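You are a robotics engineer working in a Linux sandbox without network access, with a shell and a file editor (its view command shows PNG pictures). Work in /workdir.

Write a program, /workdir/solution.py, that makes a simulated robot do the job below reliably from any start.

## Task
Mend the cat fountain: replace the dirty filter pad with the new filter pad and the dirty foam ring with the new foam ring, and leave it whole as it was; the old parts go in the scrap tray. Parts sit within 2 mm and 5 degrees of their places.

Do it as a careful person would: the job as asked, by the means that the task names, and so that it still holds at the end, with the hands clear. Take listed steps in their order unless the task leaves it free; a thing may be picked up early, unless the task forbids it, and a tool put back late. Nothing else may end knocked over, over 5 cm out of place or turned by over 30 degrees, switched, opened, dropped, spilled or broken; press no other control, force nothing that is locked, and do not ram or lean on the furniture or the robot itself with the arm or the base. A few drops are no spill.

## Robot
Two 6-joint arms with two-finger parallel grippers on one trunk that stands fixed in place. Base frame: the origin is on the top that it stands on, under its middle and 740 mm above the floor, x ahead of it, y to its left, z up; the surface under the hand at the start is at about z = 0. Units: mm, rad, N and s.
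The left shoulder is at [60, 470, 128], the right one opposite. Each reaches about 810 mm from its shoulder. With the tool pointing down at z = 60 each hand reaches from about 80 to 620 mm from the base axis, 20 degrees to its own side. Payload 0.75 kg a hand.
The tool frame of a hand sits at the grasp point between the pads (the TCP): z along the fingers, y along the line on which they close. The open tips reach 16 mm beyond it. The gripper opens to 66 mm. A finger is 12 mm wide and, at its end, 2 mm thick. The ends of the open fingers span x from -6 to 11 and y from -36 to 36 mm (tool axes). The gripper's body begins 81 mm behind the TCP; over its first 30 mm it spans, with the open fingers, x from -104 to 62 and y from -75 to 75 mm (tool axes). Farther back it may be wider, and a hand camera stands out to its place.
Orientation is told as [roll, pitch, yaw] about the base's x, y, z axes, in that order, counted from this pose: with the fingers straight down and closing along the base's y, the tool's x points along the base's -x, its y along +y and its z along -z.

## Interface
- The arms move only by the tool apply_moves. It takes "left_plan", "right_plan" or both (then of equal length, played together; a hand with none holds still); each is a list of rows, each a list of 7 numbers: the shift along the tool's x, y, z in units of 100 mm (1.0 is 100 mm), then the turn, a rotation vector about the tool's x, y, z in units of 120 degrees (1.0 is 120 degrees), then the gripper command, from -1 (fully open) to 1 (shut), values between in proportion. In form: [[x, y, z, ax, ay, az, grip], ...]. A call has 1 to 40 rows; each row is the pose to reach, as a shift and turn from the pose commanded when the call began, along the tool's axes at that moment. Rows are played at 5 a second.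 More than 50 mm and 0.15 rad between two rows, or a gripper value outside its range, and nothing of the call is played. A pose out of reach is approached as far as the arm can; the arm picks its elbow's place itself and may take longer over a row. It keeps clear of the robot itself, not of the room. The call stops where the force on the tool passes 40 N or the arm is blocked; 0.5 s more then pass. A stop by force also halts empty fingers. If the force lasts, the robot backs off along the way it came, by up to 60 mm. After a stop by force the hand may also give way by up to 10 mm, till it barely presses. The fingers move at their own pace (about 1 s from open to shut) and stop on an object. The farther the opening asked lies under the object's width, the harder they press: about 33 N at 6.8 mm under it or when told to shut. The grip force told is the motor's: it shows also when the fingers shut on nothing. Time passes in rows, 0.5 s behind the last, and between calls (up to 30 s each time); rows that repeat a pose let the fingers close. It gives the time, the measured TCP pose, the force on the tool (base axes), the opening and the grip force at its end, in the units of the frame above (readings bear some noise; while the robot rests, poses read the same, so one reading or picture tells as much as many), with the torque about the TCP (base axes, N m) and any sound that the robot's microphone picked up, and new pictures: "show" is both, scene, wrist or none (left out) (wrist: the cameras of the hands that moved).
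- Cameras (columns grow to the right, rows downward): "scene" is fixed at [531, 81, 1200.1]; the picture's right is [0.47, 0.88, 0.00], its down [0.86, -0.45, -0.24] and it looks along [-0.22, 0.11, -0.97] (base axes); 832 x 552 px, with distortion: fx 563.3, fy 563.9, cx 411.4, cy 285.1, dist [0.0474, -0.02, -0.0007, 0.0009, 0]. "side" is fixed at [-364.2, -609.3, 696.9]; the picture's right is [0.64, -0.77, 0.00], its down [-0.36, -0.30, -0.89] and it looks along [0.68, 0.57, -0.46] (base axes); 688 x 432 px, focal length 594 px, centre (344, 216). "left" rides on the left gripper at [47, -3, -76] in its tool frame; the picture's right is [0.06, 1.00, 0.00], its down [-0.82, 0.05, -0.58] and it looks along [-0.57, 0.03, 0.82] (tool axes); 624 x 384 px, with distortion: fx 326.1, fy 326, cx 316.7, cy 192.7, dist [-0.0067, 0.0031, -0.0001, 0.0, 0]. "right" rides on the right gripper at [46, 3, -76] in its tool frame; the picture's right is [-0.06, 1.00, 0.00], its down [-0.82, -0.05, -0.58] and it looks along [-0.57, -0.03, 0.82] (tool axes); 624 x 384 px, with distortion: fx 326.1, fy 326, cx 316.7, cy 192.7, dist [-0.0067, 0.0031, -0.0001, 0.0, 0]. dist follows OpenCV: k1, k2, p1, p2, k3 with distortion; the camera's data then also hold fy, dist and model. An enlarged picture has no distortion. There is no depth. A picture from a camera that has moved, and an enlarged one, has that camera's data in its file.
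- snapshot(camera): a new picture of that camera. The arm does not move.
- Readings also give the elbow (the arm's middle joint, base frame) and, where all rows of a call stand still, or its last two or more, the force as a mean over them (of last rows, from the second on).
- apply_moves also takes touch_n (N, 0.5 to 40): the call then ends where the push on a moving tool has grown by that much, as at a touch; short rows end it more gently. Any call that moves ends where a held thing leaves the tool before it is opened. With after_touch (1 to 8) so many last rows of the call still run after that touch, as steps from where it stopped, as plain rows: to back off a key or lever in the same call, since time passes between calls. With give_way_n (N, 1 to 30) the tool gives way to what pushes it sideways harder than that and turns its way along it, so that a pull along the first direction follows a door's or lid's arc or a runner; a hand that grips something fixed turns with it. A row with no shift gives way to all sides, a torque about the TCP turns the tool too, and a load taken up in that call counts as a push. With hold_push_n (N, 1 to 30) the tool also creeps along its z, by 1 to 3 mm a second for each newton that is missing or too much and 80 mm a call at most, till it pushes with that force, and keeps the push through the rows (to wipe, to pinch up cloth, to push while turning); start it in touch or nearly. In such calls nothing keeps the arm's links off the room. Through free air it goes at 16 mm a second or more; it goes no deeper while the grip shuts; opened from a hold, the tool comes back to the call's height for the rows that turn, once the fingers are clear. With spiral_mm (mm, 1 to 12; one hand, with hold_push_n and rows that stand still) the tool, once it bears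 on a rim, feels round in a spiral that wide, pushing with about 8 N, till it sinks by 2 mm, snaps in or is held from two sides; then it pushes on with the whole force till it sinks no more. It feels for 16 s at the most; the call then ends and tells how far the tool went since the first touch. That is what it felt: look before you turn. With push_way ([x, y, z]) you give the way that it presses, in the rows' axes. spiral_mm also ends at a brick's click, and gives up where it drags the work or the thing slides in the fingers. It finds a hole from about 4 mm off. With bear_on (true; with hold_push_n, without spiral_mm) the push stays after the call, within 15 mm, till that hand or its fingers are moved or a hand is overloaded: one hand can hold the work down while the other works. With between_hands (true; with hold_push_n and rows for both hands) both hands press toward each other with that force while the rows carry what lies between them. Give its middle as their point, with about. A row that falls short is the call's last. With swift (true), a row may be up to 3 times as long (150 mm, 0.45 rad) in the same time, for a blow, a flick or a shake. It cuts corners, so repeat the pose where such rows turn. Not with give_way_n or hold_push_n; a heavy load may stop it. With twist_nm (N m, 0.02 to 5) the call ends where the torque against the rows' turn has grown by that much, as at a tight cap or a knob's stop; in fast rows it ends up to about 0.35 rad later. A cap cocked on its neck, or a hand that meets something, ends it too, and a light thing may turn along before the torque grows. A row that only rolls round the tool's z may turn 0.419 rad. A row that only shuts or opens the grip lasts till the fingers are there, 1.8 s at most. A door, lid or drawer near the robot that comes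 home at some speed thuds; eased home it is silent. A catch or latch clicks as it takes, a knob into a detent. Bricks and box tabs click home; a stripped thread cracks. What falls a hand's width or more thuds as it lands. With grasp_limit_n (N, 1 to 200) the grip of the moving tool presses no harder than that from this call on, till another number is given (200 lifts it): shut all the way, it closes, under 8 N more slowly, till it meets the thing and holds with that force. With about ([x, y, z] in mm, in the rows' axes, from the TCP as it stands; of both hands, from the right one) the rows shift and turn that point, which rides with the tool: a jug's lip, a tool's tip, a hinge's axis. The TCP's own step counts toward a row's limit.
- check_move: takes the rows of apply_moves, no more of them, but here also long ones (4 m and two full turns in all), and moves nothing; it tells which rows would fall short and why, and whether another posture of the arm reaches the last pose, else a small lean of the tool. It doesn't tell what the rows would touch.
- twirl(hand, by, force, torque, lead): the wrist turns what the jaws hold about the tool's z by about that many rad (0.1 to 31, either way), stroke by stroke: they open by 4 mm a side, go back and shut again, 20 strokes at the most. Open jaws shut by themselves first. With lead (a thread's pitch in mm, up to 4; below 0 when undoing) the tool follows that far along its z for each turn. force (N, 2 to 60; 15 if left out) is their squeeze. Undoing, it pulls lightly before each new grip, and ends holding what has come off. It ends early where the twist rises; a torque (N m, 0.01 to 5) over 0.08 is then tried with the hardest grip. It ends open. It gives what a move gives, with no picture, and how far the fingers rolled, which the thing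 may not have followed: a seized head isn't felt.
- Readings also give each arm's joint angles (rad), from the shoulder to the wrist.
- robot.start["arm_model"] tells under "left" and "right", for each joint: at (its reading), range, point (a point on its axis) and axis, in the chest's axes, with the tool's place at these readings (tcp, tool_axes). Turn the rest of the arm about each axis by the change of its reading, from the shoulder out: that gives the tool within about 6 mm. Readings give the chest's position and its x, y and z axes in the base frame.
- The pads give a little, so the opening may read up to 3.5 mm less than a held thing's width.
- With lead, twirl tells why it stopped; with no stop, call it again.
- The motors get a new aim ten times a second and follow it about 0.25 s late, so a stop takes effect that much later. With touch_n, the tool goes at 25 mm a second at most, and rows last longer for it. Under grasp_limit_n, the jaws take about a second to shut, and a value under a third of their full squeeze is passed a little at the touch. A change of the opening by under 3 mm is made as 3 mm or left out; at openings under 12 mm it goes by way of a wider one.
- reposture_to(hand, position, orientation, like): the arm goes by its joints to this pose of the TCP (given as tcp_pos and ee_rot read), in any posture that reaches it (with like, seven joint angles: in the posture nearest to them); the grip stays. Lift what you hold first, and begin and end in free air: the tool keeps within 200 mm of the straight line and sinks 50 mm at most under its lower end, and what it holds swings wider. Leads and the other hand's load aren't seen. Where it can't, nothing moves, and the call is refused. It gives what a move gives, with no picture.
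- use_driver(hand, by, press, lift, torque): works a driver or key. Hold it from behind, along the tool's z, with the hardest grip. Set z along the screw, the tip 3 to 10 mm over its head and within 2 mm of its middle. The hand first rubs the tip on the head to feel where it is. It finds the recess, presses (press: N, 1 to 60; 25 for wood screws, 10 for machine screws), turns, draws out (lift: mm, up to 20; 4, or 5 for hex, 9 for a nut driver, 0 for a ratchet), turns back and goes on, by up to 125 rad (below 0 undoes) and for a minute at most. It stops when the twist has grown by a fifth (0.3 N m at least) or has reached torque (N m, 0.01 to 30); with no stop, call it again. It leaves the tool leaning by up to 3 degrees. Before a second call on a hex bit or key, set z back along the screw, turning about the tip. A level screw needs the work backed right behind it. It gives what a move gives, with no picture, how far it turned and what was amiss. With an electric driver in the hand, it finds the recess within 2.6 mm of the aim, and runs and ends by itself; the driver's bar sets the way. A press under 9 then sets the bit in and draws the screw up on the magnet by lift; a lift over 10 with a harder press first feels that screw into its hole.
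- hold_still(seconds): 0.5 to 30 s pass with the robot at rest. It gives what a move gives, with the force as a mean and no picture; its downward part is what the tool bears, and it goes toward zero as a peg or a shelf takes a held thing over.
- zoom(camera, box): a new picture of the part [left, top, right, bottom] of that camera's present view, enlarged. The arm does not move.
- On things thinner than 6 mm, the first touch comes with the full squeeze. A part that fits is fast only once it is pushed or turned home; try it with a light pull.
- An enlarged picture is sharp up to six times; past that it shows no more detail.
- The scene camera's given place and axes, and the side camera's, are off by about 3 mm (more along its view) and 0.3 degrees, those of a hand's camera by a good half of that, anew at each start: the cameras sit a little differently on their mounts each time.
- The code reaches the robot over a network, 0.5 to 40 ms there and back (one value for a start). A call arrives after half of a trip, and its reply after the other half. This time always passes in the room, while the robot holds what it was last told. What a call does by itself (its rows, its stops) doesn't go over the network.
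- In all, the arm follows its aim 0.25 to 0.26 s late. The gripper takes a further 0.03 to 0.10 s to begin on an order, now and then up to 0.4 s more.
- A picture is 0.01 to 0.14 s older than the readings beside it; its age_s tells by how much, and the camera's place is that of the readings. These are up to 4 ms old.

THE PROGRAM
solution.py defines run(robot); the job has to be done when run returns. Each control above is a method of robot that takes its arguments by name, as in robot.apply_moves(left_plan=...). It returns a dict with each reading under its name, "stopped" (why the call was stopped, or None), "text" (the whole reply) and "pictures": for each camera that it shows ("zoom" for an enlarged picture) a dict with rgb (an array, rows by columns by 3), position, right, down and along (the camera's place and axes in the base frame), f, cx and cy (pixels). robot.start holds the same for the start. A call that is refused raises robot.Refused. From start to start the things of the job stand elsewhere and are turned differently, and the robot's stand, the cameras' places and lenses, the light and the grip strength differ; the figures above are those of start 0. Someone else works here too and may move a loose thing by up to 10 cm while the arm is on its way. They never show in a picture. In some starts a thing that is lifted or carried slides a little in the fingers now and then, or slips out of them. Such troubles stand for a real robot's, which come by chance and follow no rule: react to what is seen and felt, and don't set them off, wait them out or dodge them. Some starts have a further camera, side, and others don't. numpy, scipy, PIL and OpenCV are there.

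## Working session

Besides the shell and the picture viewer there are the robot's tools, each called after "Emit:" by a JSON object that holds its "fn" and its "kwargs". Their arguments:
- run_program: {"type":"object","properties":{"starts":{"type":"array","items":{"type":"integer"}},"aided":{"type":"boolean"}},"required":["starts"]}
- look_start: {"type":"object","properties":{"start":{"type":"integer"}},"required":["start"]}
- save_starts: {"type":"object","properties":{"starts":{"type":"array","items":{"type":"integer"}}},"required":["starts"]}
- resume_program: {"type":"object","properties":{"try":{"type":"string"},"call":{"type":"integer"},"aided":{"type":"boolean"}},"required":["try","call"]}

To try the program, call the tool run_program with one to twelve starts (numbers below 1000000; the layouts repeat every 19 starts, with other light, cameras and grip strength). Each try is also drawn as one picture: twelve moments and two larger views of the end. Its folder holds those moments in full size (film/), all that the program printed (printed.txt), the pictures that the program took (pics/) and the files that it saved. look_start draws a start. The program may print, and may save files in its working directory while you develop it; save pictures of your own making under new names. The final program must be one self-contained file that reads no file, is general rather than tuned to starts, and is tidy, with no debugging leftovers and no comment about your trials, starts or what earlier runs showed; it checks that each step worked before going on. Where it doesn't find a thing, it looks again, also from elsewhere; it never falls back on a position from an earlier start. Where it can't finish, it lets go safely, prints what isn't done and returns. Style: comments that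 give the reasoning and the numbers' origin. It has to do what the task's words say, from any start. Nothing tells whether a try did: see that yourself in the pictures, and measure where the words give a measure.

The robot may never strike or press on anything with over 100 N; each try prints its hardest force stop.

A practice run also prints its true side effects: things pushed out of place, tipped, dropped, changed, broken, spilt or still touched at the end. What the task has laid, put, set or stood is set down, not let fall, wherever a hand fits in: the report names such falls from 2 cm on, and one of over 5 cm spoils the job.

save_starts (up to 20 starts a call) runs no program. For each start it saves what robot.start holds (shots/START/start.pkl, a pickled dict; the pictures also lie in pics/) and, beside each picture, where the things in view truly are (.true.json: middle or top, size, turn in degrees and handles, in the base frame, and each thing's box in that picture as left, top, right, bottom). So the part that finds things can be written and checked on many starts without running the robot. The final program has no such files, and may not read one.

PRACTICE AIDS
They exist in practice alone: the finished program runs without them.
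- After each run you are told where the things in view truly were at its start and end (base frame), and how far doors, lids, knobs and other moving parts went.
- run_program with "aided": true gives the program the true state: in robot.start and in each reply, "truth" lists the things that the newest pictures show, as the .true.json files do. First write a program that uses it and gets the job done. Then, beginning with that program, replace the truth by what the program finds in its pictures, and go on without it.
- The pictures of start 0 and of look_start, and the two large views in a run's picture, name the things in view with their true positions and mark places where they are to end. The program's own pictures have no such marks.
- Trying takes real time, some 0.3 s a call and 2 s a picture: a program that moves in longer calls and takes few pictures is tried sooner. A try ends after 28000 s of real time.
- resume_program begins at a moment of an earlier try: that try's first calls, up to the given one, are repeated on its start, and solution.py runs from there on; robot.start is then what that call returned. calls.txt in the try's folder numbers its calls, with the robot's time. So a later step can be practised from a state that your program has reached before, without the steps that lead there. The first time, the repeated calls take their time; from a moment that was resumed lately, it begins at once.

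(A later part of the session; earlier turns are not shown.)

View /tmp/m0.png

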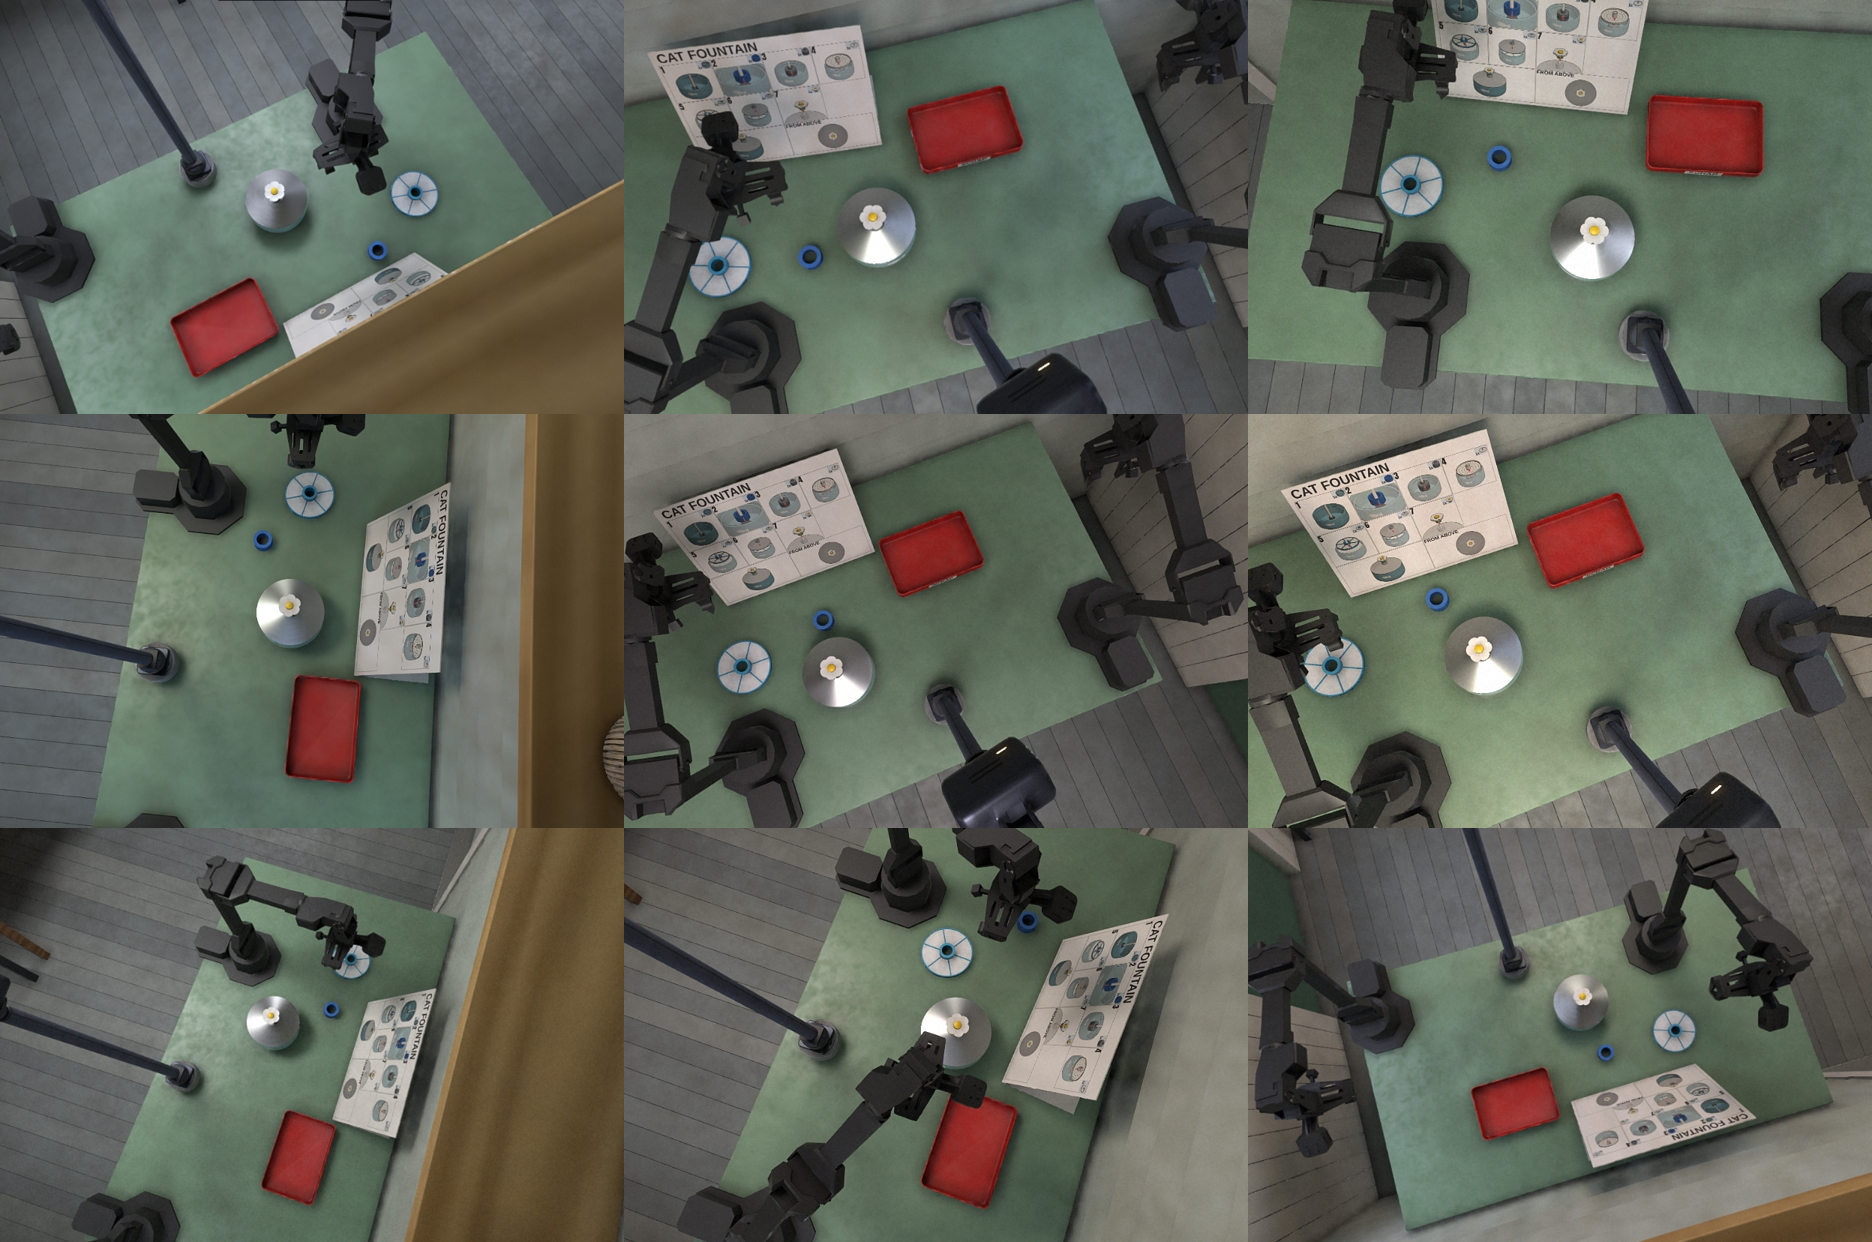

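View /tmp/m1.png

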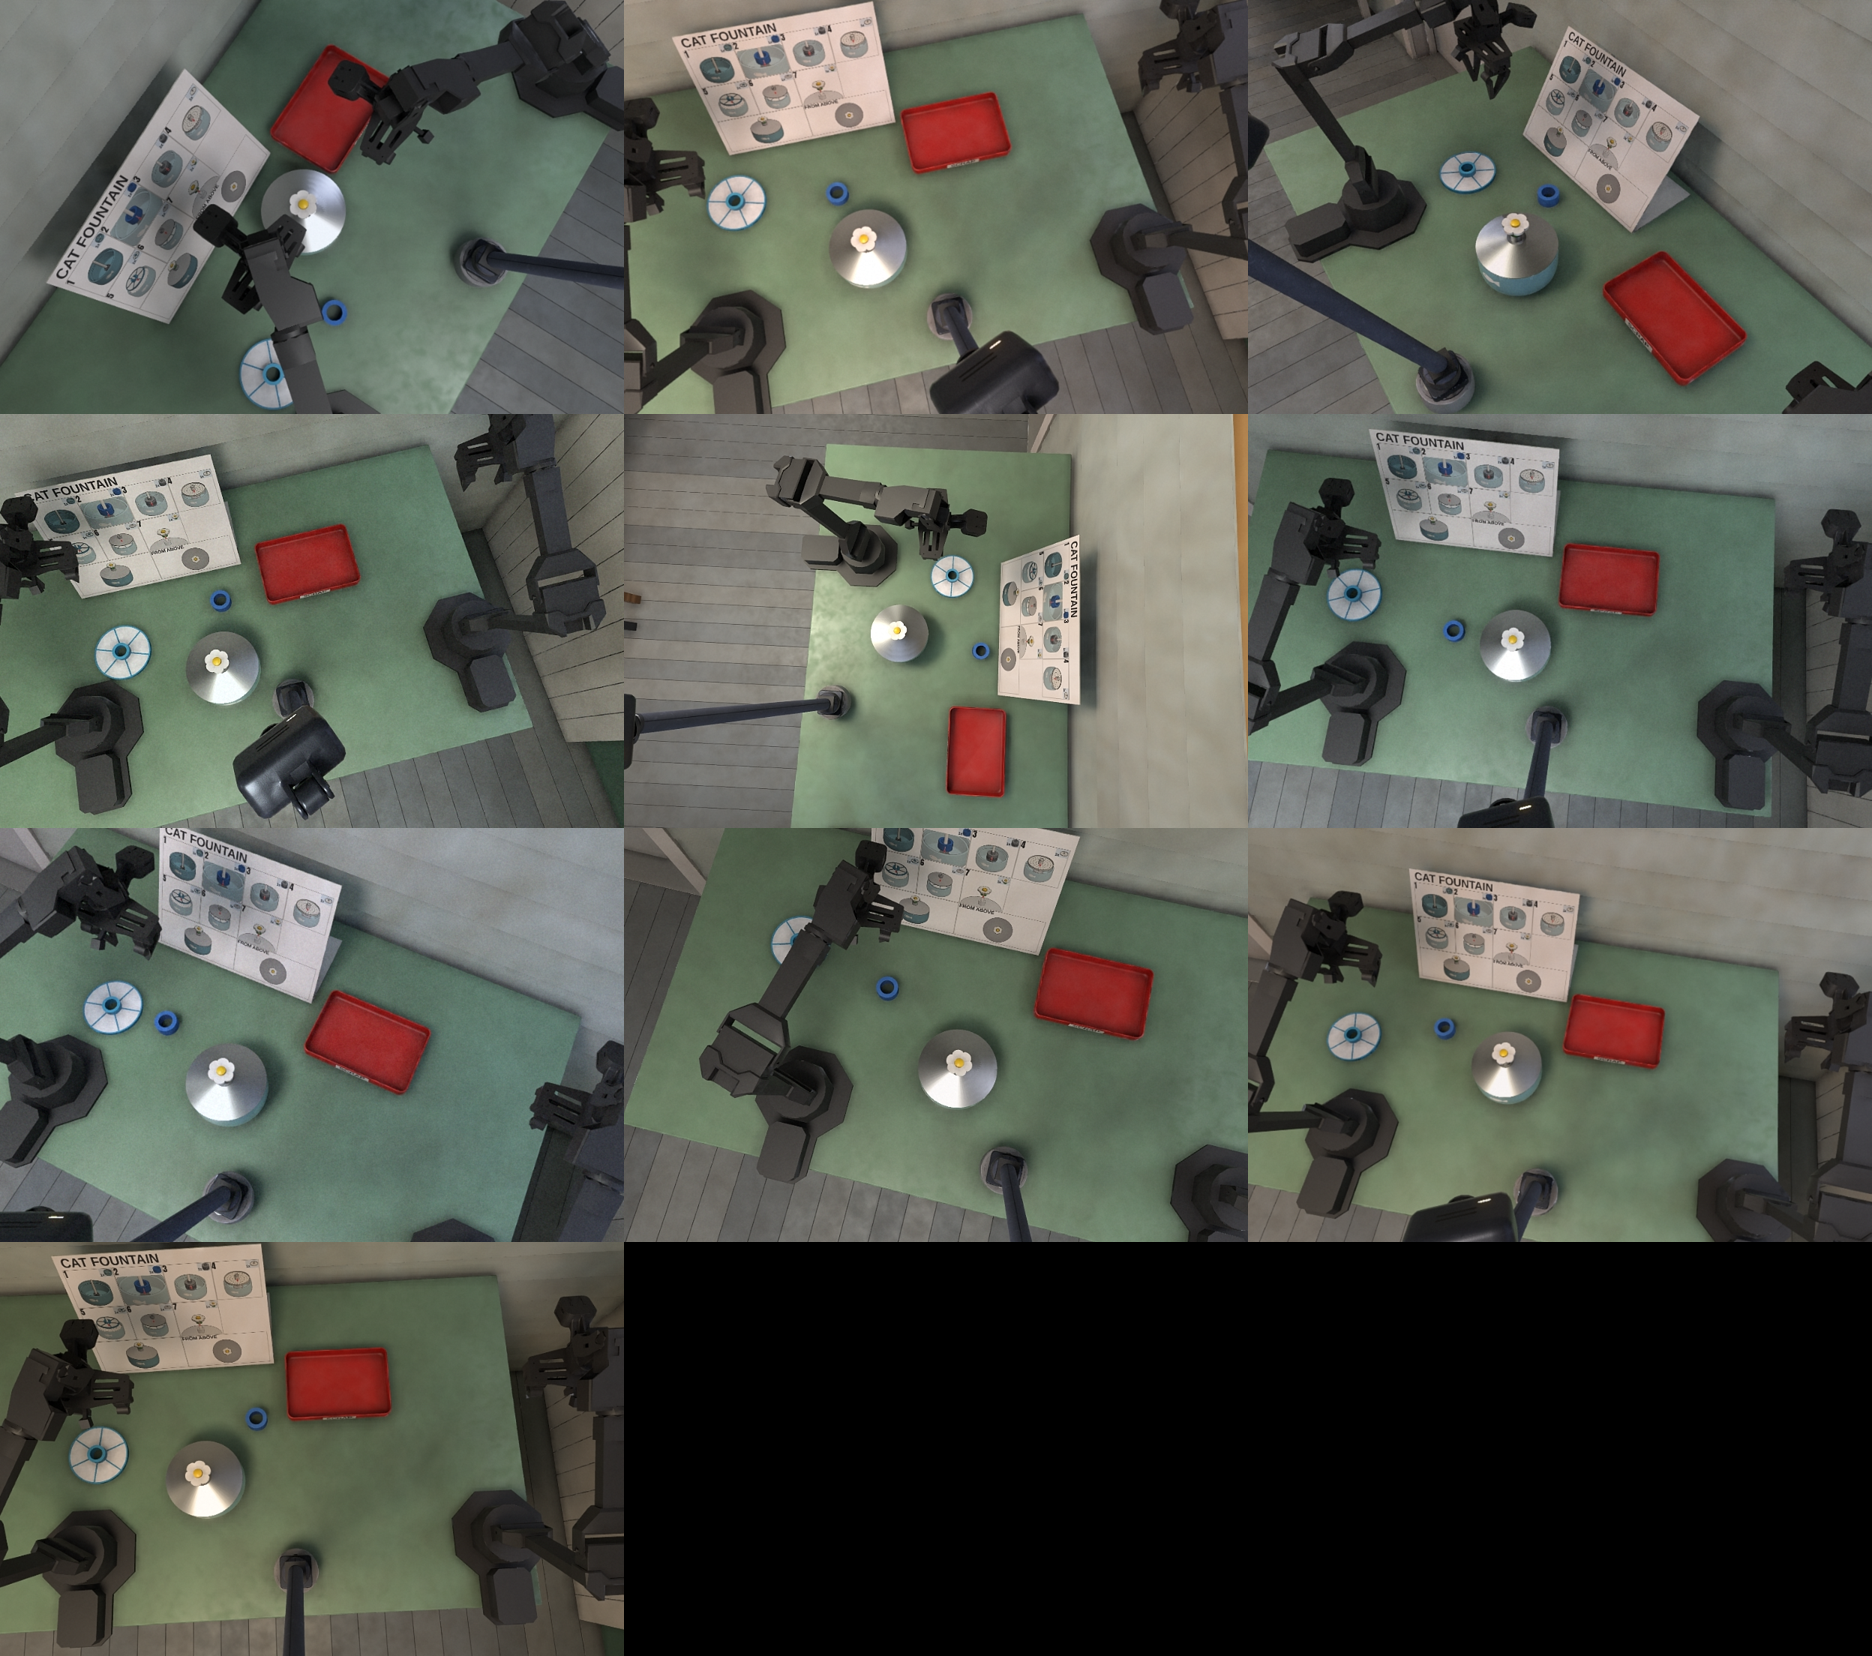

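```bash
cd /workdir; cat > solution.py <<'E'
import numpy as np
from PIL import Image
def run(robot):
    def z(cam, box, name):
        r = robot.zoom(camera=cam, box=box)
        p = r['pictures']['zoom']
        print(name, {k:(v if k!='rgb' else v.shape) for k,v in p.items()})
        Image.fromarray(p['rgb']).save(name+'.png')
    print(robot.start.get('truth'))
    z('scene', [50,0,380,220], 'leaf')
    z('scene', [70,30,210,120], 'leaf1')
    z('scene', [200,15,340,105], 'leaf2')
    z('scene', [90,100,230,200], 'leaf3')
    z('scene', [210,85,350,185], 'leaf4')
    z('scene', [255,265,395,385], 'fount')
    z('scene', [100,220,320,320], 'parts')
    print([m for m in dir(robot) if not m.startswith('_')])
E
```

```text
(no output)
```

Emit:
{"fn": "run_program", "kwargs": {"starts": [10], "aided": true}}

```text
start 10: the program ran to its end; ended at 2 s after 7 calls; force stops 0; side effects: none; picture: runs/002_start10/film.png
truly, at the start (base frame, mm): cat fountain bowl middle [183.0, 144.0, 69.0], turned -117.0 degrees; foam ring middle [345.0, 196.0, 13.0], turned 13.0 degrees; filter pad middle [379.0, 436.0, 11.0], turned 136.0 degrees; steel dome middle [183.0, 144.0, 98.0], turned -117.0 degrees; flower spout middle [183.0, 144.0, 139.0], turned -117.0 degrees; scrap tray top [440.0, -120.0, 4.0], turned -90.0 degrees
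truly, at the end (base frame, mm): cat fountain bowl middle [183.0, 144.0, 69.0], turned -117.0 degrees; foam ring middle [345.0, 196.0, 13.0], turned 13.0 degrees; filter pad middle [379.0, 436.0, 11.0], turned 136.0 degrees; steel dome middle [183.0, 144.0, 98.0], turned -117.0 degrees; flower spout middle [183.0, 144.0, 139.0], turned -117.0 degrees; scrap tray top [440.0, -120.0, 4.0], turned -90.0 degrees
ring', 'centre': [345.0, 196.0, 13.0], 'size': [51.0, 51.0, 26.0], 'yaw': 13.0, 'tilt': 0, 'foot_top_z': [0.0, 26.0]}, {'name': 'filter pad', 'centre': [379.0, 436.0, 11.0], 'size': [138.0, 138.0, 21.0], 'yaw': 136.0, 'tilt': 0, 'foot_top_z': [0.0, 21.0]}, {'name': 'steel dome', 'centre': [183.0, 144.0, 98.0], 'size': [170.0, 170.0, 48.0], 'yaw': -117.0, 'tilt': 0, 'foot_top_z': [74.0, 122.0]}, {'name': 'flower spout', 'centre': [183.0, 144.0, 139.0], 'size': [54.0, 54.0, 33.0], 'yaw': -117.0, 'tilt': 0, 'foot_top_z': [122.0, 155.0]}, {'name': 'scrap tray', 'top': [440.0, -120.0, 4.0], 'size': [244.0, 164.0], 'yaw': -90.0}]
leaf {'position': array([ -92.7,   63.6, 1150.5]), 'right': array([-0.2222, -0.975 ,  0.    ]), 'down': array([-0.9334,  0.2127, -0.289 ]), 'along': array([ 0.2818, -0.0642, -0.9573]), 'f': 1662.0, 'cx': 906.2, 'cy': 712.1, 'age_s': 0.028, 'rgb': (550, 832, 3)}
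leaf1 {'position': array([ -92.7,   63.6, 1150.5]), 'right': array([-0.2222, -0.975 ,  0.    ]), 'down': array([-0.9334,  0.2127, -0.289 ]), 'along': array([ 0.2818, -0.0642, -0.9573]), 'f': 3977.0, 'cx': 2036.8, 'cy': 1527.8, 'age_s': 0.03, 'rgb': (550, 832, 3)}
leaf2 {'position': array([ -92.7,   63.6, 1150.5]), 'right': array([-0.2222, -0.975 ,  0.    ]), 'down': array([-0.9334,  0.2127, -0.289 ]), 'along': array([ 0.2818, -0.0642, -0.9573]), 'f': 3941.5, 'cx': 1256.3, 'cy': 1609.8, 'age_s': 0.042, 'rgb': (550, 832, 3)}
leaf3 {'position': array([ -92.7,   63.6, 1150.5]), 'right': array([-0.2222, -0.975 ,  0.    ]), 'down': array([-0.9334,  0.2127, -0.289 ]), 'along': array([ 0.2818, -0.0642, -0.9573]), 'f': 3641.0, 'cx': 1794.4, 'cy': 1014.9, 'age_s': 0.035, 'rgb': (550, 832, 3)}
leaf4 {'position': array([ -92.7,   63.6, 1150.5]), 'right': array([-0.2222, -0.975 ,  0.    ]), 'down': array([-0.9334,  0.2127, -0.289 ]), 'along': array([ 0.2818, -0.0642, -0.9573]), 'f': 3647.0, 'cx': 1140.5, 'cy': 1101.2, 'age_s': 0.027, 'rgb': (550, 832, 3)}
fount {'position': array([ -92.7,   63.6, 1150.5]), 'right': array([-0.2222, -0.975 ,  0.    ]), 'down': array([-0.9334,  0.2127, -0.289 ]), 'along': array([ 0.2818, -0.0642, -0.9573]), 'f': 3026.2, 'cx': 812.3, 'cy': 92.1, 'age_s': 0.029, 'rgb': (550, 832, 3)}
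parts {'position': array([ -92.7,   63.6, 1150.5]), 'right': array([-0.2222, -0.975 ,  0.    ]), 'down': array([-0.9334,  0.2127, -0.289 ]), 'along': array([ 0.2818, -0.0642, -0.9573]), 'f': 2519.0, 'cx': 1181.1, 'cy': 332.7, 'age_s': 0.052, 'rgb': (550, 832, 3)}
['Refused', 'start']
```

```bash
cd /workdir; ls -R runs/002_start10; cat runs/002_start10/calls.txt; python3 -c "
from PIL import Image
d='runs/002_start10/'
W=Image.new('RGB',(832*2,550*2))
for i,n in enumerate(['leaf1','leaf2','leaf3','leaf4']): W.paste(Image.open(d+n+'.png'),(832*(i%2),550*(i//2)))
W.save('/tmp/a.png')
W=Image.new('RGB',(832*2,550))
for i,n in enumerate(['fount','parts']): W.paste(Image.open(d+n+'.png'),(832*(i%2),550*(i//2)))
W.save('/tmp/b.png')
"
```

```text
runs/002_start10:
calls.txt
film
film.png
fount.png
leaf.png
leaf1.png
leaf2.png
leaf3.png
leaf4.png
parts.png
pics
printed.txt
solution.py

runs/002_start10/film:
00_0s.png
01_0s.png
02_0s.png
03_0s.png
04_0s.png
05_0s.png
06_2s.png
07_2s.png
08_2s.png
09_2s.png
10_2s.png
11_2s.png

runs/002_start10/pics:
000_left.json
000_left.png
000_right.json
000_right.png
000_scene.json
000_scene.png
000_side.json
000_side.png
001_zoom.json
001_zoom.png
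002_zoom.json
002_zoom.png
003_zoom.json
003_zoom.png
004_zoom.json
004_zoom.png
005_zoom.json
005_zoom.png
006_zoom.json
006_zoom.png
007_zoom.json
007_zoom.png
1 0.0 s zoom
2 0.3 s zoom
3 0.6 s zoom
4 0.8 s zoom
5 1.1 s zoom
6 1.4 s zoom
7 1.7 s zoom
```

View /tmp/a.png

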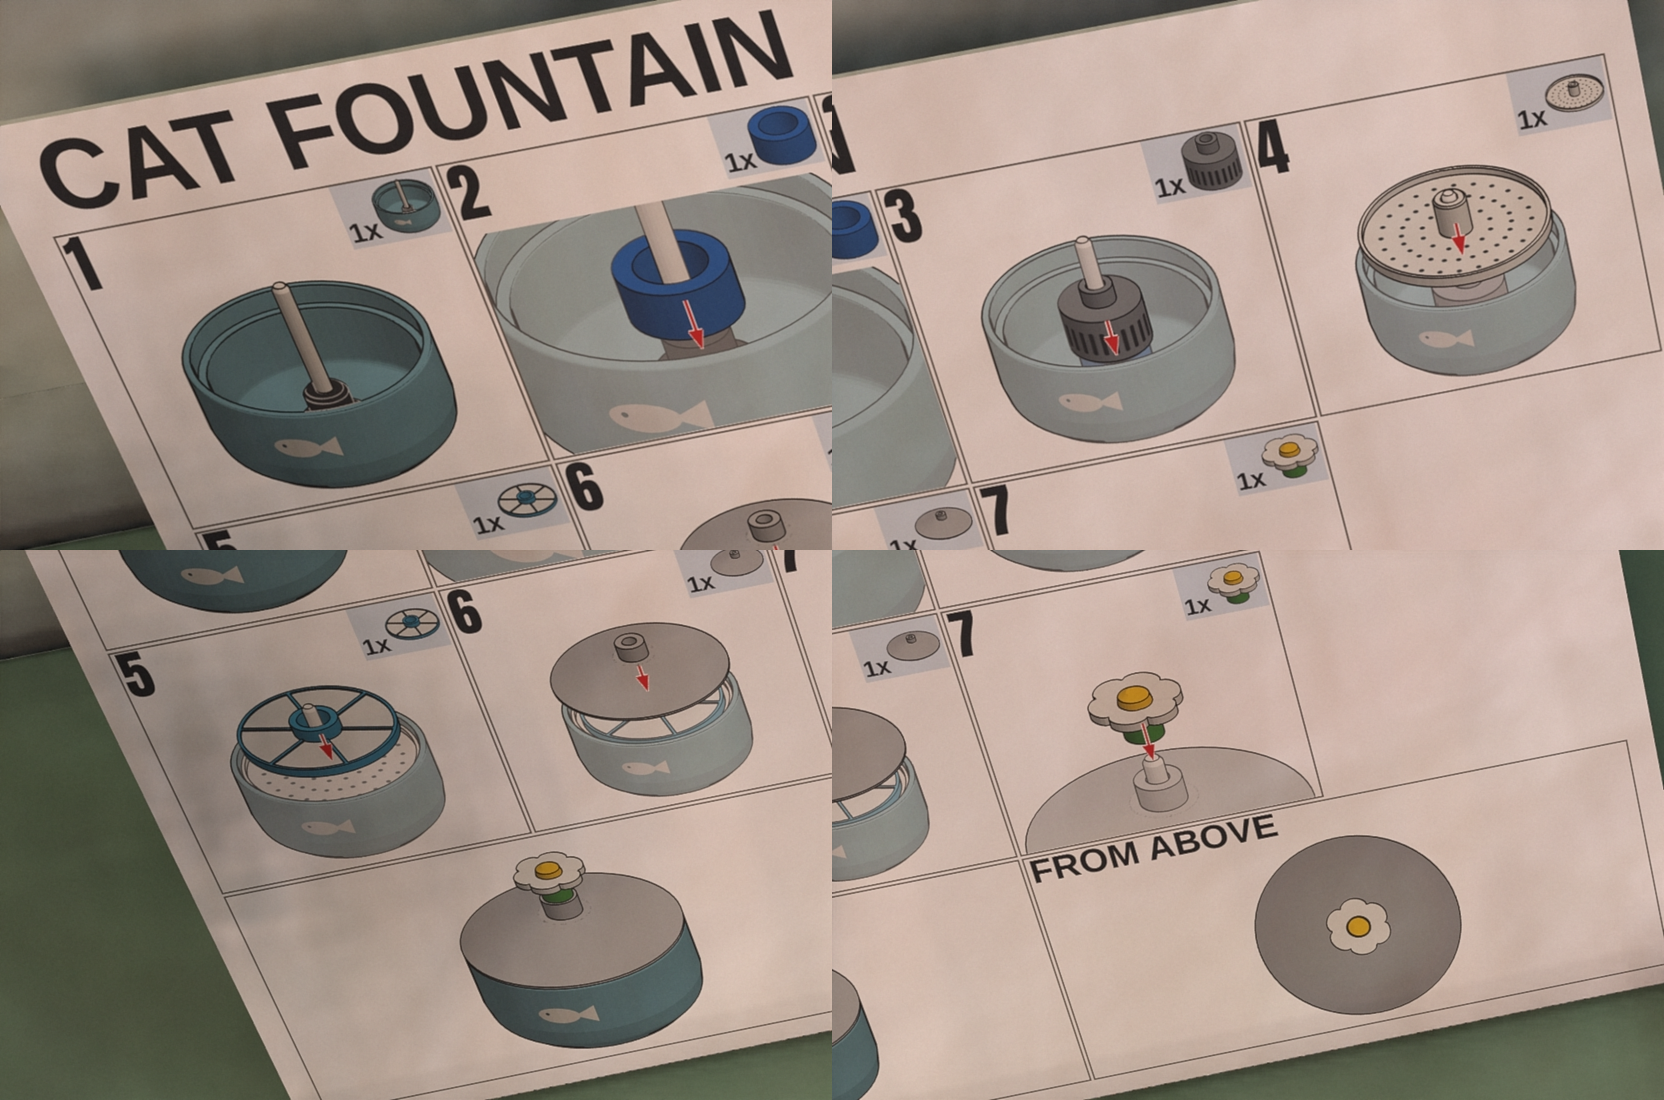

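View /tmp/b.png

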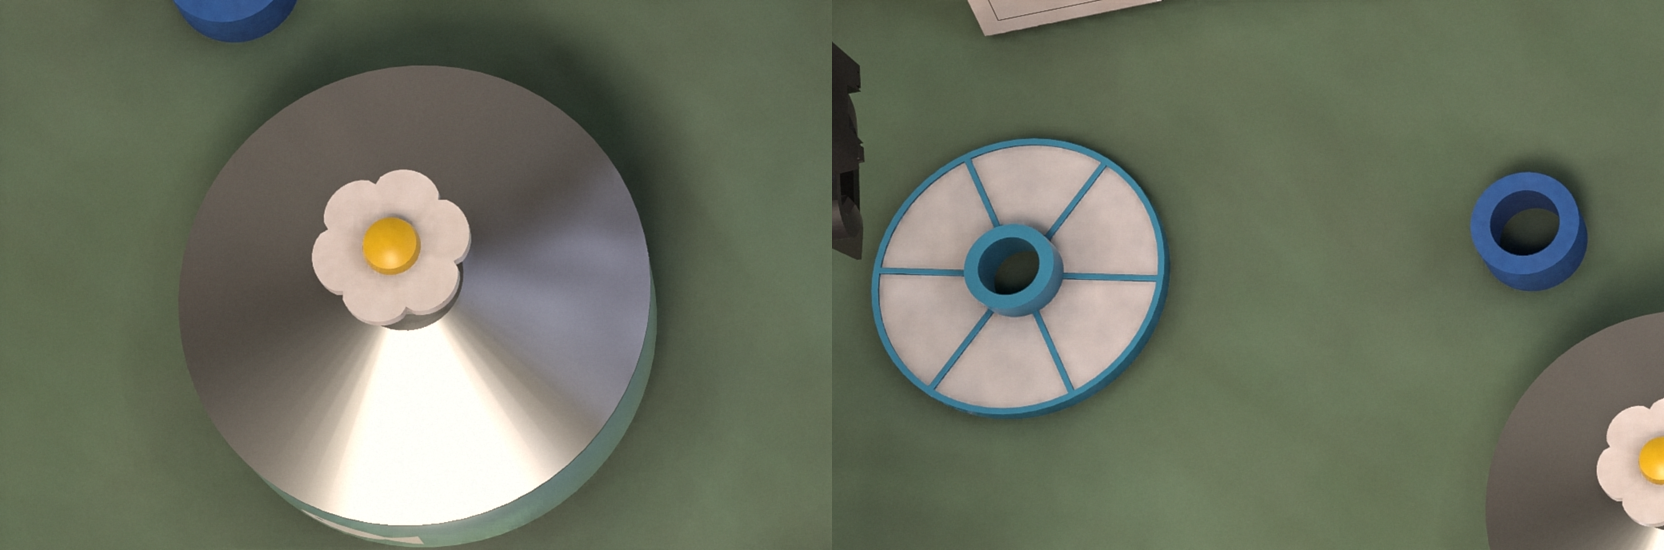

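```bash
mkdir -p /workdir/dev; cd /workdir; cat > dev/lib.py <<'E'
import numpy as np, cv2, pickle, math
from scipy.spatial.transform import Rotation as Rot
from PIL import Image
R0=np.diag([-1.,1,-1])
def rot(rpy): return Rot.from_euler('xyz',rpy).as_matrix()@R0
def rpy(R): return Rot.from_matrix(R@R0).as_euler('xyz')
def rv(v): return Rot.from_rotvec(v).as_matrix()
def logr(R): return Rot.from_matrix(R).as_rotvec()
np.set_printoptions(precision=2,suppress=True,linewidth=150)
class Dev:
    def __init__(s,robot):
        s.r=robot; s.last=robot.start; s.grip={'left':-1,'right':-1}; s.log=[]
        s.cmd={h:s.pose(h) for h in('left','right')}
    def pose(s,h): return np.array(s.last[h+'_tcp_pos'],float),rot(s.last[h+'_ee_rot'])
    def call(s,name,**k):
        r=getattr(s.r,name)(**k)
        if 'left_tcp_pos' in r: s.last=r
        return r
    def rows(s,h,dp,dR,step=25,astep=0.1,grip=None,hold=0):
        # dp, dR in base frame
        p,R=s.cmd[h]
        w=logr(dR); n=int(max(1,math.ceil(np.linalg.norm(dp)/step),math.ceil(np.linalg.norm(w)/astep)))
        g=s.grip[h] if grip is None else grip
        rows=[list(R.T@dp*(i/n)/100)+list(R.T@w*(i/n)/np.radians(120))+[g] for i in range(1,n+1)]
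        return rows+[rows[-1]]*hold
    def rel(s,h,dp=(0,0,0),dR=np.eye(3),step=25,astep=0.1,grip=None,hold=0,**k):
        dp=np.array(dp,float)
        rows=s.rows(h,dp,dR,step,astep,grip,hold)
        if len(rows)>40:
            half=rv(logr(dR)/2)
            s.rel(h,dp/2,half,step,astep,grip,0,**k); return s.rel(h,dp/2,half,step,astep,grip,hold,**k)
        if grip is not None: s.grip[h]=grip
        r=s.call('apply_moves',**{h+'_plan':[[float(x) for x in q] for q in rows]},**k)
        p,R=s.cmd[h]
        s.cmd[h]=(p+dp,dR@R) if not r['stopped'] else s.pose(h)
        s.say(h,r)
        return r
    def say(s,h,r):
        print(f"t{r['time']:.1f} {h} p{np.array(r[h+'_tcp_pos'])} rot{np.degrees(r[h+'_ee_rot'])} cmd-{s.cmd[h][0]-s.pose(h)[0]} {np.degrees(logr(s.cmd[h][1]@s.pose(h)[1].T))} F{np.array(r[h+'_force'])} w{r[h+'_width']} gf{r[h+'_gripper_force']} {r['stopped'] or ''} {r.get('sound','')}")
    def to(s,h,p,R,fix=1,**k):
        c,C=s.cmd[h]
        r=s.rel(h,np.array(p,float)-c,R@C.T,**k)
        for i in range(fix):
            q,Q=s.pose(h)
            r=s.rel(h,np.array(p,float)-q,R@Q.T)
        return r
    def keep(s,name,r,cam):
        p=r['pictures'][cam]
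        d=dict(p); d['read']={k:v for k,v in s.last.items() if k not in('pictures','text','arm_model')}; d['truth']=r.get('truth')
        pickle.dump(d,open(name+'.pkl','wb')); Image.fromarray(p['rgb']).save(name+'.png')
        return d
    def snap(s,cam,name): return s.keep(name,s.call('snapshot',camera=cam),cam)
    def zoom(s,cam,box,name): return s.keep(name,s.call('zoom',camera=cam,box=[float(b) for b in box]),'zoom')
    def zoom_at(s,cam,P,half,name):
        c=s.r.start['pictures'].get(cam) if cam in('scene','side') and cam in s.r.start['pictures'] else None
        if c is None: c=s.call('snapshot',camera=cam)['pictures'][cam]
        u=proj(c,P); d=(np.array(P)-c['position'])@c['along']; hh=half*c['f']/d
        H,W=c['rgb'].shape[:2]
        return s.zoom(cam,[max(0,u[0]-hh*W/H),max(0,u[1]-hh),min(W,u[0]+hh*W/H),min(H,u[1]+hh)],name)
def proj(c,P):
    d=np.array(P,float)-c['position']
    z=d@c['along']; x=d@c['right']/z; y=d@c['down']/z
    if c.get('dist') is not None:
        k1,k2,p1,p2,k3=c['dist']; r2=x*x+y*y; g=1+k1*r2+k2*r2*r2+k3*r2**3
        x,y=x*g+2*p1*x*y+p2*(r2+2*x*x),y*g+p1*(r2+2*y*y)+2*p2*x*y
    return np.stack([c['cx']+c['f']*x,c['cy']+c.get('fy',c['f'])*y],-1)
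def truth(r,name):
    for t in r.get('truth') or []:
        if t['name']==name: return t
def show_truth(r):
    for t in r.get('truth') or []: print('   ',t['name'],t.get('centre',t.get('top')),t['size'],t['yaw'],t.get('tilt'),t.get('foot_top_z'),t.get('handles',''))
E
cat > dev/mont.py <<'E'
import sys
from PIL import Image
# mont.py out cols width files...
out,cols,w=sys.argv[1],int(sys.argv[2]),int(sys.argv[3]); fs=sys.argv[4:]
ims=[Image.open(f).convert('RGB') for f in fs]; ims=[i.resize((w,int(i.height*w/i.width)),Image.LANCZOS) for i in ims]
h=max(i.height for i in ims); W=Image.new('RGB',(w*cols,h*((len(ims)+cols-1)//cols)))
for k,i in enumerate(ims): W.paste(i,(w*(k%cols),h*(k//cols)))
W.save(out)
E
cat > dev/e1.py <<'E'
def run(robot):
    d=Dev(robot)
    F=np.array(truth(robot.start,'steel dome')['centre']); F[2]=0
    print(robot.check_move(left_plan=[[0,0,0,0,0,0,-1],[-5,-5,0,0,0,0,-1]])['text'])
    r=d.rel('left',(0,0,0)); print(r['text'])
    r=d.rel('left',(0,0,0))
    yaw=math.atan2(F[1]-470,F[0]-60)
    R=rot([0,0,yaw])
    d.to('left',F+[0,0,300],R,fix=2)
    d.snap('left','l300'); 
    d.to('left',F+[0,0,240],R,fix=2)
    d.snap('left','l240'); 
    d.to('left',F+[0,0,190],R,fix=2)
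    d.snap('left','l190'); 
    d.zoom_at('side',F+[0,0,230],160,'side190')
    d.zoom_at('scene',F+[0,0,230],160,'scene190')
    # right hand looks from the side
    R=rot([0,-0.75,math.pi/2*0.9])
    d.to('right',F+[-30,-250,150],R,fix=1)
    d.snap('right','r1')
    for i in range(6): d.rel('left',(0,0,1))
    for i in range(8): d.rel('left',(0,0,-1))
    for i in range(5): d.rel('left',(1,0,0))
    for i in range(7): d.rel('left',(-1,0,0))
    for i in range(5): d.rel('left',(0,1,0))
    for i in range(7): d.rel('left',(0,-1,0))
E
cat dev/lib.py dev/e1.py > solution.py
```

```text
(no output)
```

Emit:
{"fn": "run_program", "kwargs": {"starts": [1], "aided": true}}

```text
start 1: the program ran to its end; ended at 44 s after 58 calls; force stops 0; side effects: none; picture: runs/003_start1/film.png
truly, at the start (base frame, mm): cat fountain bowl middle [246.0, 139.0, 69.0], turned -74.0 degrees; foam ring middle [229.0, 302.0, 13.0], turned -84.0 degrees; filter pad middle [264.0, 505.0, 11.0], turned 73.0 degrees; steel dome middle [246.0, 139.0, 98.0], turned -74.0 degrees; flower spout middle [246.0, 139.0, 139.0], turned -74.0 degrees; scrap tray top [440.0, -120.0, 4.0], turned -90.0 degrees; leaflet middle [576.0, 281.0, 133.0], turned -96.0 degrees
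truly, at the end (base frame, mm): cat fountain bowl middle [246.0, 139.0, 69.0], turned -74.0 degrees; foam ring middle [229.0, 302.0, 13.0], turned -84.0 degrees; filter pad middle [264.0, 505.0, 11.0], turned 73.0 degrees; steel dome middle [246.0, 139.0, 98.0], turned -74.0 degrees; flower spout middle [246.0, 139.0, 139.0], turned -74.0 degrees; scrap tray top [440.0, -120.0, 4.0], turned -90.0 degrees; scrap tray middle [440.0, -120.0, 15.0], turned -90.0 degrees; leaflet middle [576.0, 281.0, 133.0], turned -96.0 degrees
F[-3.3  5.6 -0.9] w66.1 gf0.1  
t31.2 left p[248.3 139.6 185.2] rot[ -0.06   0.17 -60.62] cmd-[ 0.7 -1.  -1.5] [ 0.1   0.52 -0.09] F[-4.   5.5 -0.5] w66.1 gf0.0  
t31.9 left p[248.3 139.6 185.2] rot[ -0.06   0.17 -60.62] cmd-[-0.3 -1.  -1.5] [ 0.1   0.52 -0.09] F[-3.1  6.6 -0.4] w66.1 gf0.1  
t32.6 left p[248.3 139.5 185.2] rot[ -0.06   0.17 -60.62] cmd-[-1.3 -0.9 -1.5] [ 0.1   0.52 -0.09] F[-1.3  4.5  1.3] w66.1 gf0.0  
t33.3 left p[247.8 139.  185.1] rot[ -0.11   0.23 -60.73] cmd-[-1.8 -0.4 -1.4] [0.08 0.44 0.03] F[0.8 1.4 2.2] w66.1 gf0.0  
t34.1 left p[246.5 138.4 184.9] rot[ -0.11   0.29 -60.73] cmd-[-1.5  0.2 -1.2] [0.03 0.41 0.03] F[ 1.2 -2.   1.7] w66.1 gf0.1  
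t34.8 left p[245.4 138.4 184. ] rot[ -0.11   0.4  -60.73] cmd-[-1.4  0.2 -0.3] [-0.07  0.36  0.03] F[ 3.1 -2.6  4.3] w66.1 gf0.0  
t35.5 left p[244.5 138.6 183.5] rot[ -0.11   0.52 -60.73] cmd-[-1.5  0.   0.2] [-0.17  0.3   0.03] F[ 2.6 -4.2  3.8] w66.1 gf0.1  
t36.2 left p[244.1 138.6 183.4] rot[ -0.11   0.57 -60.79] cmd-[-1.1  1.   0.3] [-0.22  0.27  0.08] F[ 2.8 -3.   2. ] w66.1 gf0.0  
t37.0 left p[243.6 139.2 182.1] rot[ -0.06   0.8  -60.79] cmd-[-0.6  1.4  1.6] [-0.45  0.21  0.09] F[ 3.3 -5.2  3.1] w66.1 gf0.1  
t37.7 left p[243.3 140.1 181.2] rot[ -0.06   0.92 -60.79] cmd-[-0.3  1.5  2.5] [-0.55  0.15  0.09] F[ 2.7 -5.4  3.8] w66.1 gf0.0  
t38.4 left p[242.9 141.1 179.9] rot[ -0.11   1.2  -60.73] cmd-[0.1 1.5 3.8] [-0.77 -0.04  0.03] F[ 2.9 -7.2  2.7] w66.1 gf0.1  
t39.1 left p[242.7 142.1 178.5] rot[ -0.11   1.43 -60.68] cmd-[0.3 1.5 5.2] [-0.97 -0.15 -0.03] F[ 3.7 -8.3  3. ] w66.1 gf0.0  
t39.9 left p[242.7 142.2 178.5] rot[ -0.11   1.43 -60.68] cmd-[0.3 0.4 5.2] [-0.97 -0.15 -0.03] F[ 2.6 -5.   2. ] w66.1 gf0.0  
t40.6 left p[242.7 142.2 178.5] rot[ -0.11   1.43 -60.68] cmd-[ 0.3 -0.6  5.2] [-0.97 -0.15 -0.03] F[ 0.  0. -2.] w66.1 gf0.0  
t41.3 left p[242.7 142.2 178.6] rot[ -0.11   1.43 -60.68] cmd-[ 0.3 -1.6  5.1] [-0.97 -0.15 -0.03] F[ 0.   1.6 -1.3] w66.1 gf0.0  
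t42.0 left p[242.5 141.9 178.8] rot[ -0.11   1.43 -60.68] cmd-[ 0.5 -2.3  4.9] [-0.97 -0.15 -0.03] F[-2.2  4.6 -3.8] w66.1 gf0.1  
t42.8 left p[242.9 140.8 180.2] rot[ -0.11   1.09 -60.79] cmd-[ 0.1 -2.2  3.5] [-0.67  0.02  0.09] F[-1.8  7.3 -4.2] w66.1 gf0.0  
t43.5 left p[242.9 140.6 180.4] rot[ -0.06   0.97 -60.79] cmd-[ 0.1 -3.   3.3] [-0.6   0.13  0.09] F[-2.8  6.6 -3.8] w66.1 gf0.1  
t44.2 left p[243.  139.1 182.1] rot[ -0.11   0.69 -60.79] cmd-[ 0.  -2.5  1.6] [-0.32  0.22  0.08] F[-3.2  8.7 -3.5] w66.1 gf0.0
```

```bash
cd /workdir/runs/003_start1; head -62 printed.txt | cut -c1-260; python3 ../../dev/mont.py /tmp/a.png 3 624 l300.png l240.png l190.png side190.png scene190.png r1.png
```

```text
left hand would fall short: row 2 (row 2: joint 5 at its end (1 is at the shoulder); short by 510.0 mm and 0.0 rad; no clear posture reaches the last pose from here)
t0.8 left p[268.7 320.5 328.6] rot[ 0.23  0.4  -0.11] cmd-[0.4 0.5 0. ] [ 0.06 -0.11  0.11] F[ 0.1 -1.7  1.6] w66.1 gf0.1  
time: 0.8
left_tcp_pos: [268.7, 320.5, 328.6]
left_ee_rot: [0.004, 0.007, -0.002]
left_force: [0.1, -1.7, 1.6]
left_mean force: [-0.36, -0.48, 0.67]
left_ft_torque: [0.05, -0.08, 0.0]
left_width: 66.1
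left_gripper_force: 0.1
left_joint angles: [0.62, -0.281, 0.0, 1.529, 0.003, 1.902, 0.618]
left_elbow: [38.9, 485.0, 433.0]
right_tcp_pos: [300.5, -470.3, 326.3]
right_ee_rot: [-0.002, 0.007, 0.003]
right_force: [-0.4, 0.2, -1.8]
right_mean force: [-0.85, -0.84, -1.41]
right_ft_torque: [0.04, -0.25, 0.04]
right_width: 66.1
right_gripper_force: 0.1
right_joint angles: [0.002, -0.335, 0.0, 1.583, -0.002, 1.902, -0.003]
right_elbow: [17.0, -470.1, 431.2]
left joints allow a turn about the tool's z of: [3.665, -2.443]
chest position: [-0.1, -0.0, 128.0]
chest axes: [[1.0, 0.0, 0.0], [0.0, 1.0, 0.0], [0.0, 0.0, 1.0]]
t1.5 left p[268.7 320.5 328.5] rot[ 0.23  0.4  -0.11] cmd-[0.4 0.5 0.1] [ 0.06 -0.11  0.11] F[-0.1 -1.2  0.9] w66.1 gf0.0  
t4.2 left p[246.  142.1 299.1] rot[  0.29   0.17 -60.1 ] cmd-[ 0.  -3.1  0.9] [-0.29  0.16 -0.56] F[-5.1 10.3 -6.8] w66.1 gf0.1  
t5.0 left p[245.3 138.4 300.3] rot[  0.11  -0.11 -60.79] cmd-[ 0.7 -2.5  0.6] [-0.25  0.32 -0.44] F[-5.2 10.5 -7.7] w66.1 gf0.1  
t5.7 left p[245.5 137.5 300.8] rot[  0.11  -0.17 -61.02] cmd-[ 1.2 -1.  -0.2] [-0.15  0.5  -0.09] F[-5.1  9.2 -9.3] w66.1 gf0.0  
t7.0 left p[246.9 135.9 231.7] rot[  0.11   1.78 -60.79] cmd-[-0.9  3.1  8.3] [-1.61 -0.77  0.13] F[  6.8 -11.6   4.2] w66.1 gf0.0  
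t7.7 left p[245.4 138.8 239. ] rot[  0.11  -0.29 -60.68] cmd-[-0.3  3.3  9.3] [-1.41 -0.53  0.13] F[  5.7 -11.1   4.5] w66.1 gf0.0  
t8.4 left p[245.6 139.  239. ] rot[  0.11  -0.29 -60.68] cmd-[ 0.1  3.3 10.3] [-1.22 -0.29  0.14] F[ 3.  -6.5 -0.2] w66.1 gf0.1  
t9.7 left p[246.6 139.  194.9] rot[  0.23  -0.52 -60.68] cmd-[-0.6  0.  -4.9] [0.34 0.45 0.01] F[ 0.7 -1.9  4. ] w66.1 gf0.1  
t10.4 left p[246.4 139.4 189.4] rot[  0.23   0.   -60.62] cmd-[-1.  -0.4 -4.3] [ 0.22  0.65 -0.04] F[ 0.5 -0.2  4.8] w66.1 gf0.1  
t11.2 left p[245.4 139.  188.9] rot[  0.     0.   -60.56] cmd-[-0.4 -0.4 -3.2] [ 0.22  0.65 -0.15] F[ 0.1 -0.5  3.9] w66.1 gf0.0  
t15.8 right p[ 217.2 -115.2  149.1] rot[ -0.8  -42.28  81.42] cmd-[-1.2  4.2  0.9] [0.77 0.48 0.13] F[-0.9 -4.1  1.5] w66.1 gf0.1  
t16.5 right p[ 214.2 -110.5  148.6] rot[  0.   -43.09  81.42] cmd-[0.6 3.7 2.3] [ 0.65  0.5  -0.29] F[-3.3 -5.8  0.6] w66.1 gf0.0  
t17.4 left p[245.5 139.3 187.7] rot[ -0.11   0.17 -60.62] cmd-[-0.5 -0.7 -1. ] [ 0.13  0.47 -0.09] F[-2.4  3.   0. ] w66.1 gf0.2  
t18.1 left p[245.5 139.3 187.7] rot[ -0.11   0.17 -60.62] cmd-[-0.5 -0.7  0. ] [ 0.13  0.47 -0.09] F[-2.2  3.5 -1.2] w66.1 gf0.1  
t18.8 left p[245.3 139.6 187.7] rot[ -0.11   0.29 -60.62] cmd-[-0.3 -1.   1. ] [ 0.03  0.41 -0.09] F[-2.   4.5 -2.5] w66.1 gf0.0  
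t19.6 left p[245.  140.3 187.9] rot[ -0.11   0.52 -60.62] cmd-[ 0.  -1.7  1.8] [-0.17  0.3  -0.09] F[-4.5  7.5 -5.2] w66.1 gf0.0  
t20.3 left p[245.  140.3 188.6] rot[ -0.11   0.63 -60.62] cmd-[ 0.  -1.7  2.1] [-0.27  0.24 -0.09] F[-3.9  7.9 -5.1] w66.1 gf0.1  
t21.0 left p[244.9 140.2 189.1] rot[ -0.11   0.63 -60.62] cmd-[ 0.1 -1.6  2.6] [-0.27  0.24 -0.09] F[-4.   7.9 -4.7] w66.1 gf0.0  
t21.7 left p[244.9 140.1 189.2] rot[ -0.11   0.63 -60.62] cmd-[ 0.1 -1.5  1.5] [-0.27  0.24 -0.09] F[-2.8  5.9 -3.6] w66.1 gf0.1  
t22.4 left p[245.  140.  189.3] rot[ -0.11   0.63 -60.62] cmd-[ 0.  -1.4  0.4] [-0.27  0.24 -0.09] F[-2.8  4.4 -2.2] w66.1 gf0.1  
t23.2 left p[245.  139.9 189.3] rot[ -0.11   0.52 -60.62] cmd-[ 0.  -1.3 -0.6] [-0.17  0.3  -0.09] F[-1.   2.4  0.3] w66.1 gf0.1  
t23.9 left p[245.1 139.5 189.4] rot[ -0.11   0.4  -60.62] cmd-[-0.1 -0.9 -1.7] [-0.07  0.36 -0.09] F[0.1 0.9 2.4] w66.1 gf0.2  
t24.6 left p[245.6 138.8 189. ] rot[ -0.11   0.17 -60.62] cmd-[-0.6 -0.2 -2.3] [ 0.13  0.47 -0.09] F[ 0.9 -0.9  4.5] w66.1 gf0.1  
t25.4 left p[245.6 138.9 188.2] rot[ -0.11   0.17 -60.62] cmd-[-0.6 -0.3 -2.5] [ 0.13  0.47 -0.09] F[ 1.4 -1.5  4.6] w66.1 gf0.1  
t26.1 left p[245.7 138.7 187.8] rot[ -0.11   0.11 -60.62] cmd-[-0.7 -0.1 -3.1] [ 0.18  0.5  -0.09] F[ 0.6 -1.6  4. ] w66.1 gf0.1  
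t26.8 left p[245.9 138.5 186.8] rot[ -0.06   0.   -60.62] cmd-[-0.9  0.1 -3.1] [ 0.25  0.6  -0.09] F[ 0.9 -0.5  3.9] w66.1 gf0.0  
t27.5 left p[245.8 138.7 186.4] rot[ -0.06   0.11 -60.62] cmd-[ 0.2 -0.1 -2.7] [ 0.15  0.55 -0.09] F[-0.6 -0.4  3.6] w66.1 gf0.2  
t28.3 left p[246.4 139.  186.3] rot[ -0.06   0.11 -60.62] cmd-[ 0.6 -0.4 -2.6] [ 0.15  0.55 -0.09] F[-1.   1.1  3.3] w66.1 gf0.1  
t29.0 left p[247.  139.3 186.1] rot[ -0.06   0.11 -60.62] cmd-[ 1.  -0.7 -2.4] [ 0.15  0.55 -0.09] F[-2.3  1.9  3. ] w66.1 gf0.1  
t29.7 left p[248.2 139.7 185.4] rot[ -0.06   0.17 -60.62] cmd-[ 0.8 -1.1 -1.7] [ 0.1   0.52 -0.09] F[-3.3  5.1 -0.6] w66.1 gf0.1  
t30.4 left p[248.2 139.7 185.2] rot[ -0.06   0.17 -60.62] cmd-[ 1.8 -1.1 -1.5] [ 0.1   0.52 -0.09] F[-3.3  5.6 -0.9] w66.1 gf0.1  
t31.2 left p[248.3 139.6 185.2] rot[ -0.06   0.17 -60.62] cmd-[ 0.7 -1.  -1.5] [ 0.1   0.52 -0.09] F[-4.   5.5 -0.5] w66.1 gf0.0  
t31.9 left p[248.3 139.6 185.2] rot[ -0.06   0.17 -60.62] cmd-[-0.3 -1.  -1.5] [ 0.1   0.52 -0.09] F[-3.1  6.6 -0.4] w66.1 gf0.1  
t32.6 left p[248.3 139.5 185.2] rot[ -0.06   0.17 -60.62] cmd-[-1.3 -0.9 -1.5] [ 0.1   0.52 -0.09] F[-1.3  4.5  1.3] w66.1 gf0.0  
t33.3 left p[247.8 139.  185.1] rot[ -0.11   0.23 -60.73] cmd-[-1.8 -0.4 -1.4] [0.08 0.44 0.03] F[0.8 1.4 2.2] w66.1 gf0.0  
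t34.1 left p[246.5 138.4 184.9] rot[ -0.11   0.29 -60.73] cmd-[-1.5  0.2 -1.2] [0.03 0.41 0.03] F[ 1.2 -2.   1.7] w66.1 gf0.1  
t34.8 left p[245.4 138.4 184. ] rot[ -0.11   0.4  -60.73] cmd-[-1.4  0.2 -0.3] [-0.07  0.36  0.03] F[ 3.1 -2.6  4.3] w66.1 gf0.0  
t35.5 left p[244.5 138.6 183.5] rot[ -0.11   0.52 -60.73] cmd-[-1.5  0.   0.2] [-0.17  0.3   0.03] F[ 2.6 -4.2  3.8] w66.1 gf0.1  
```

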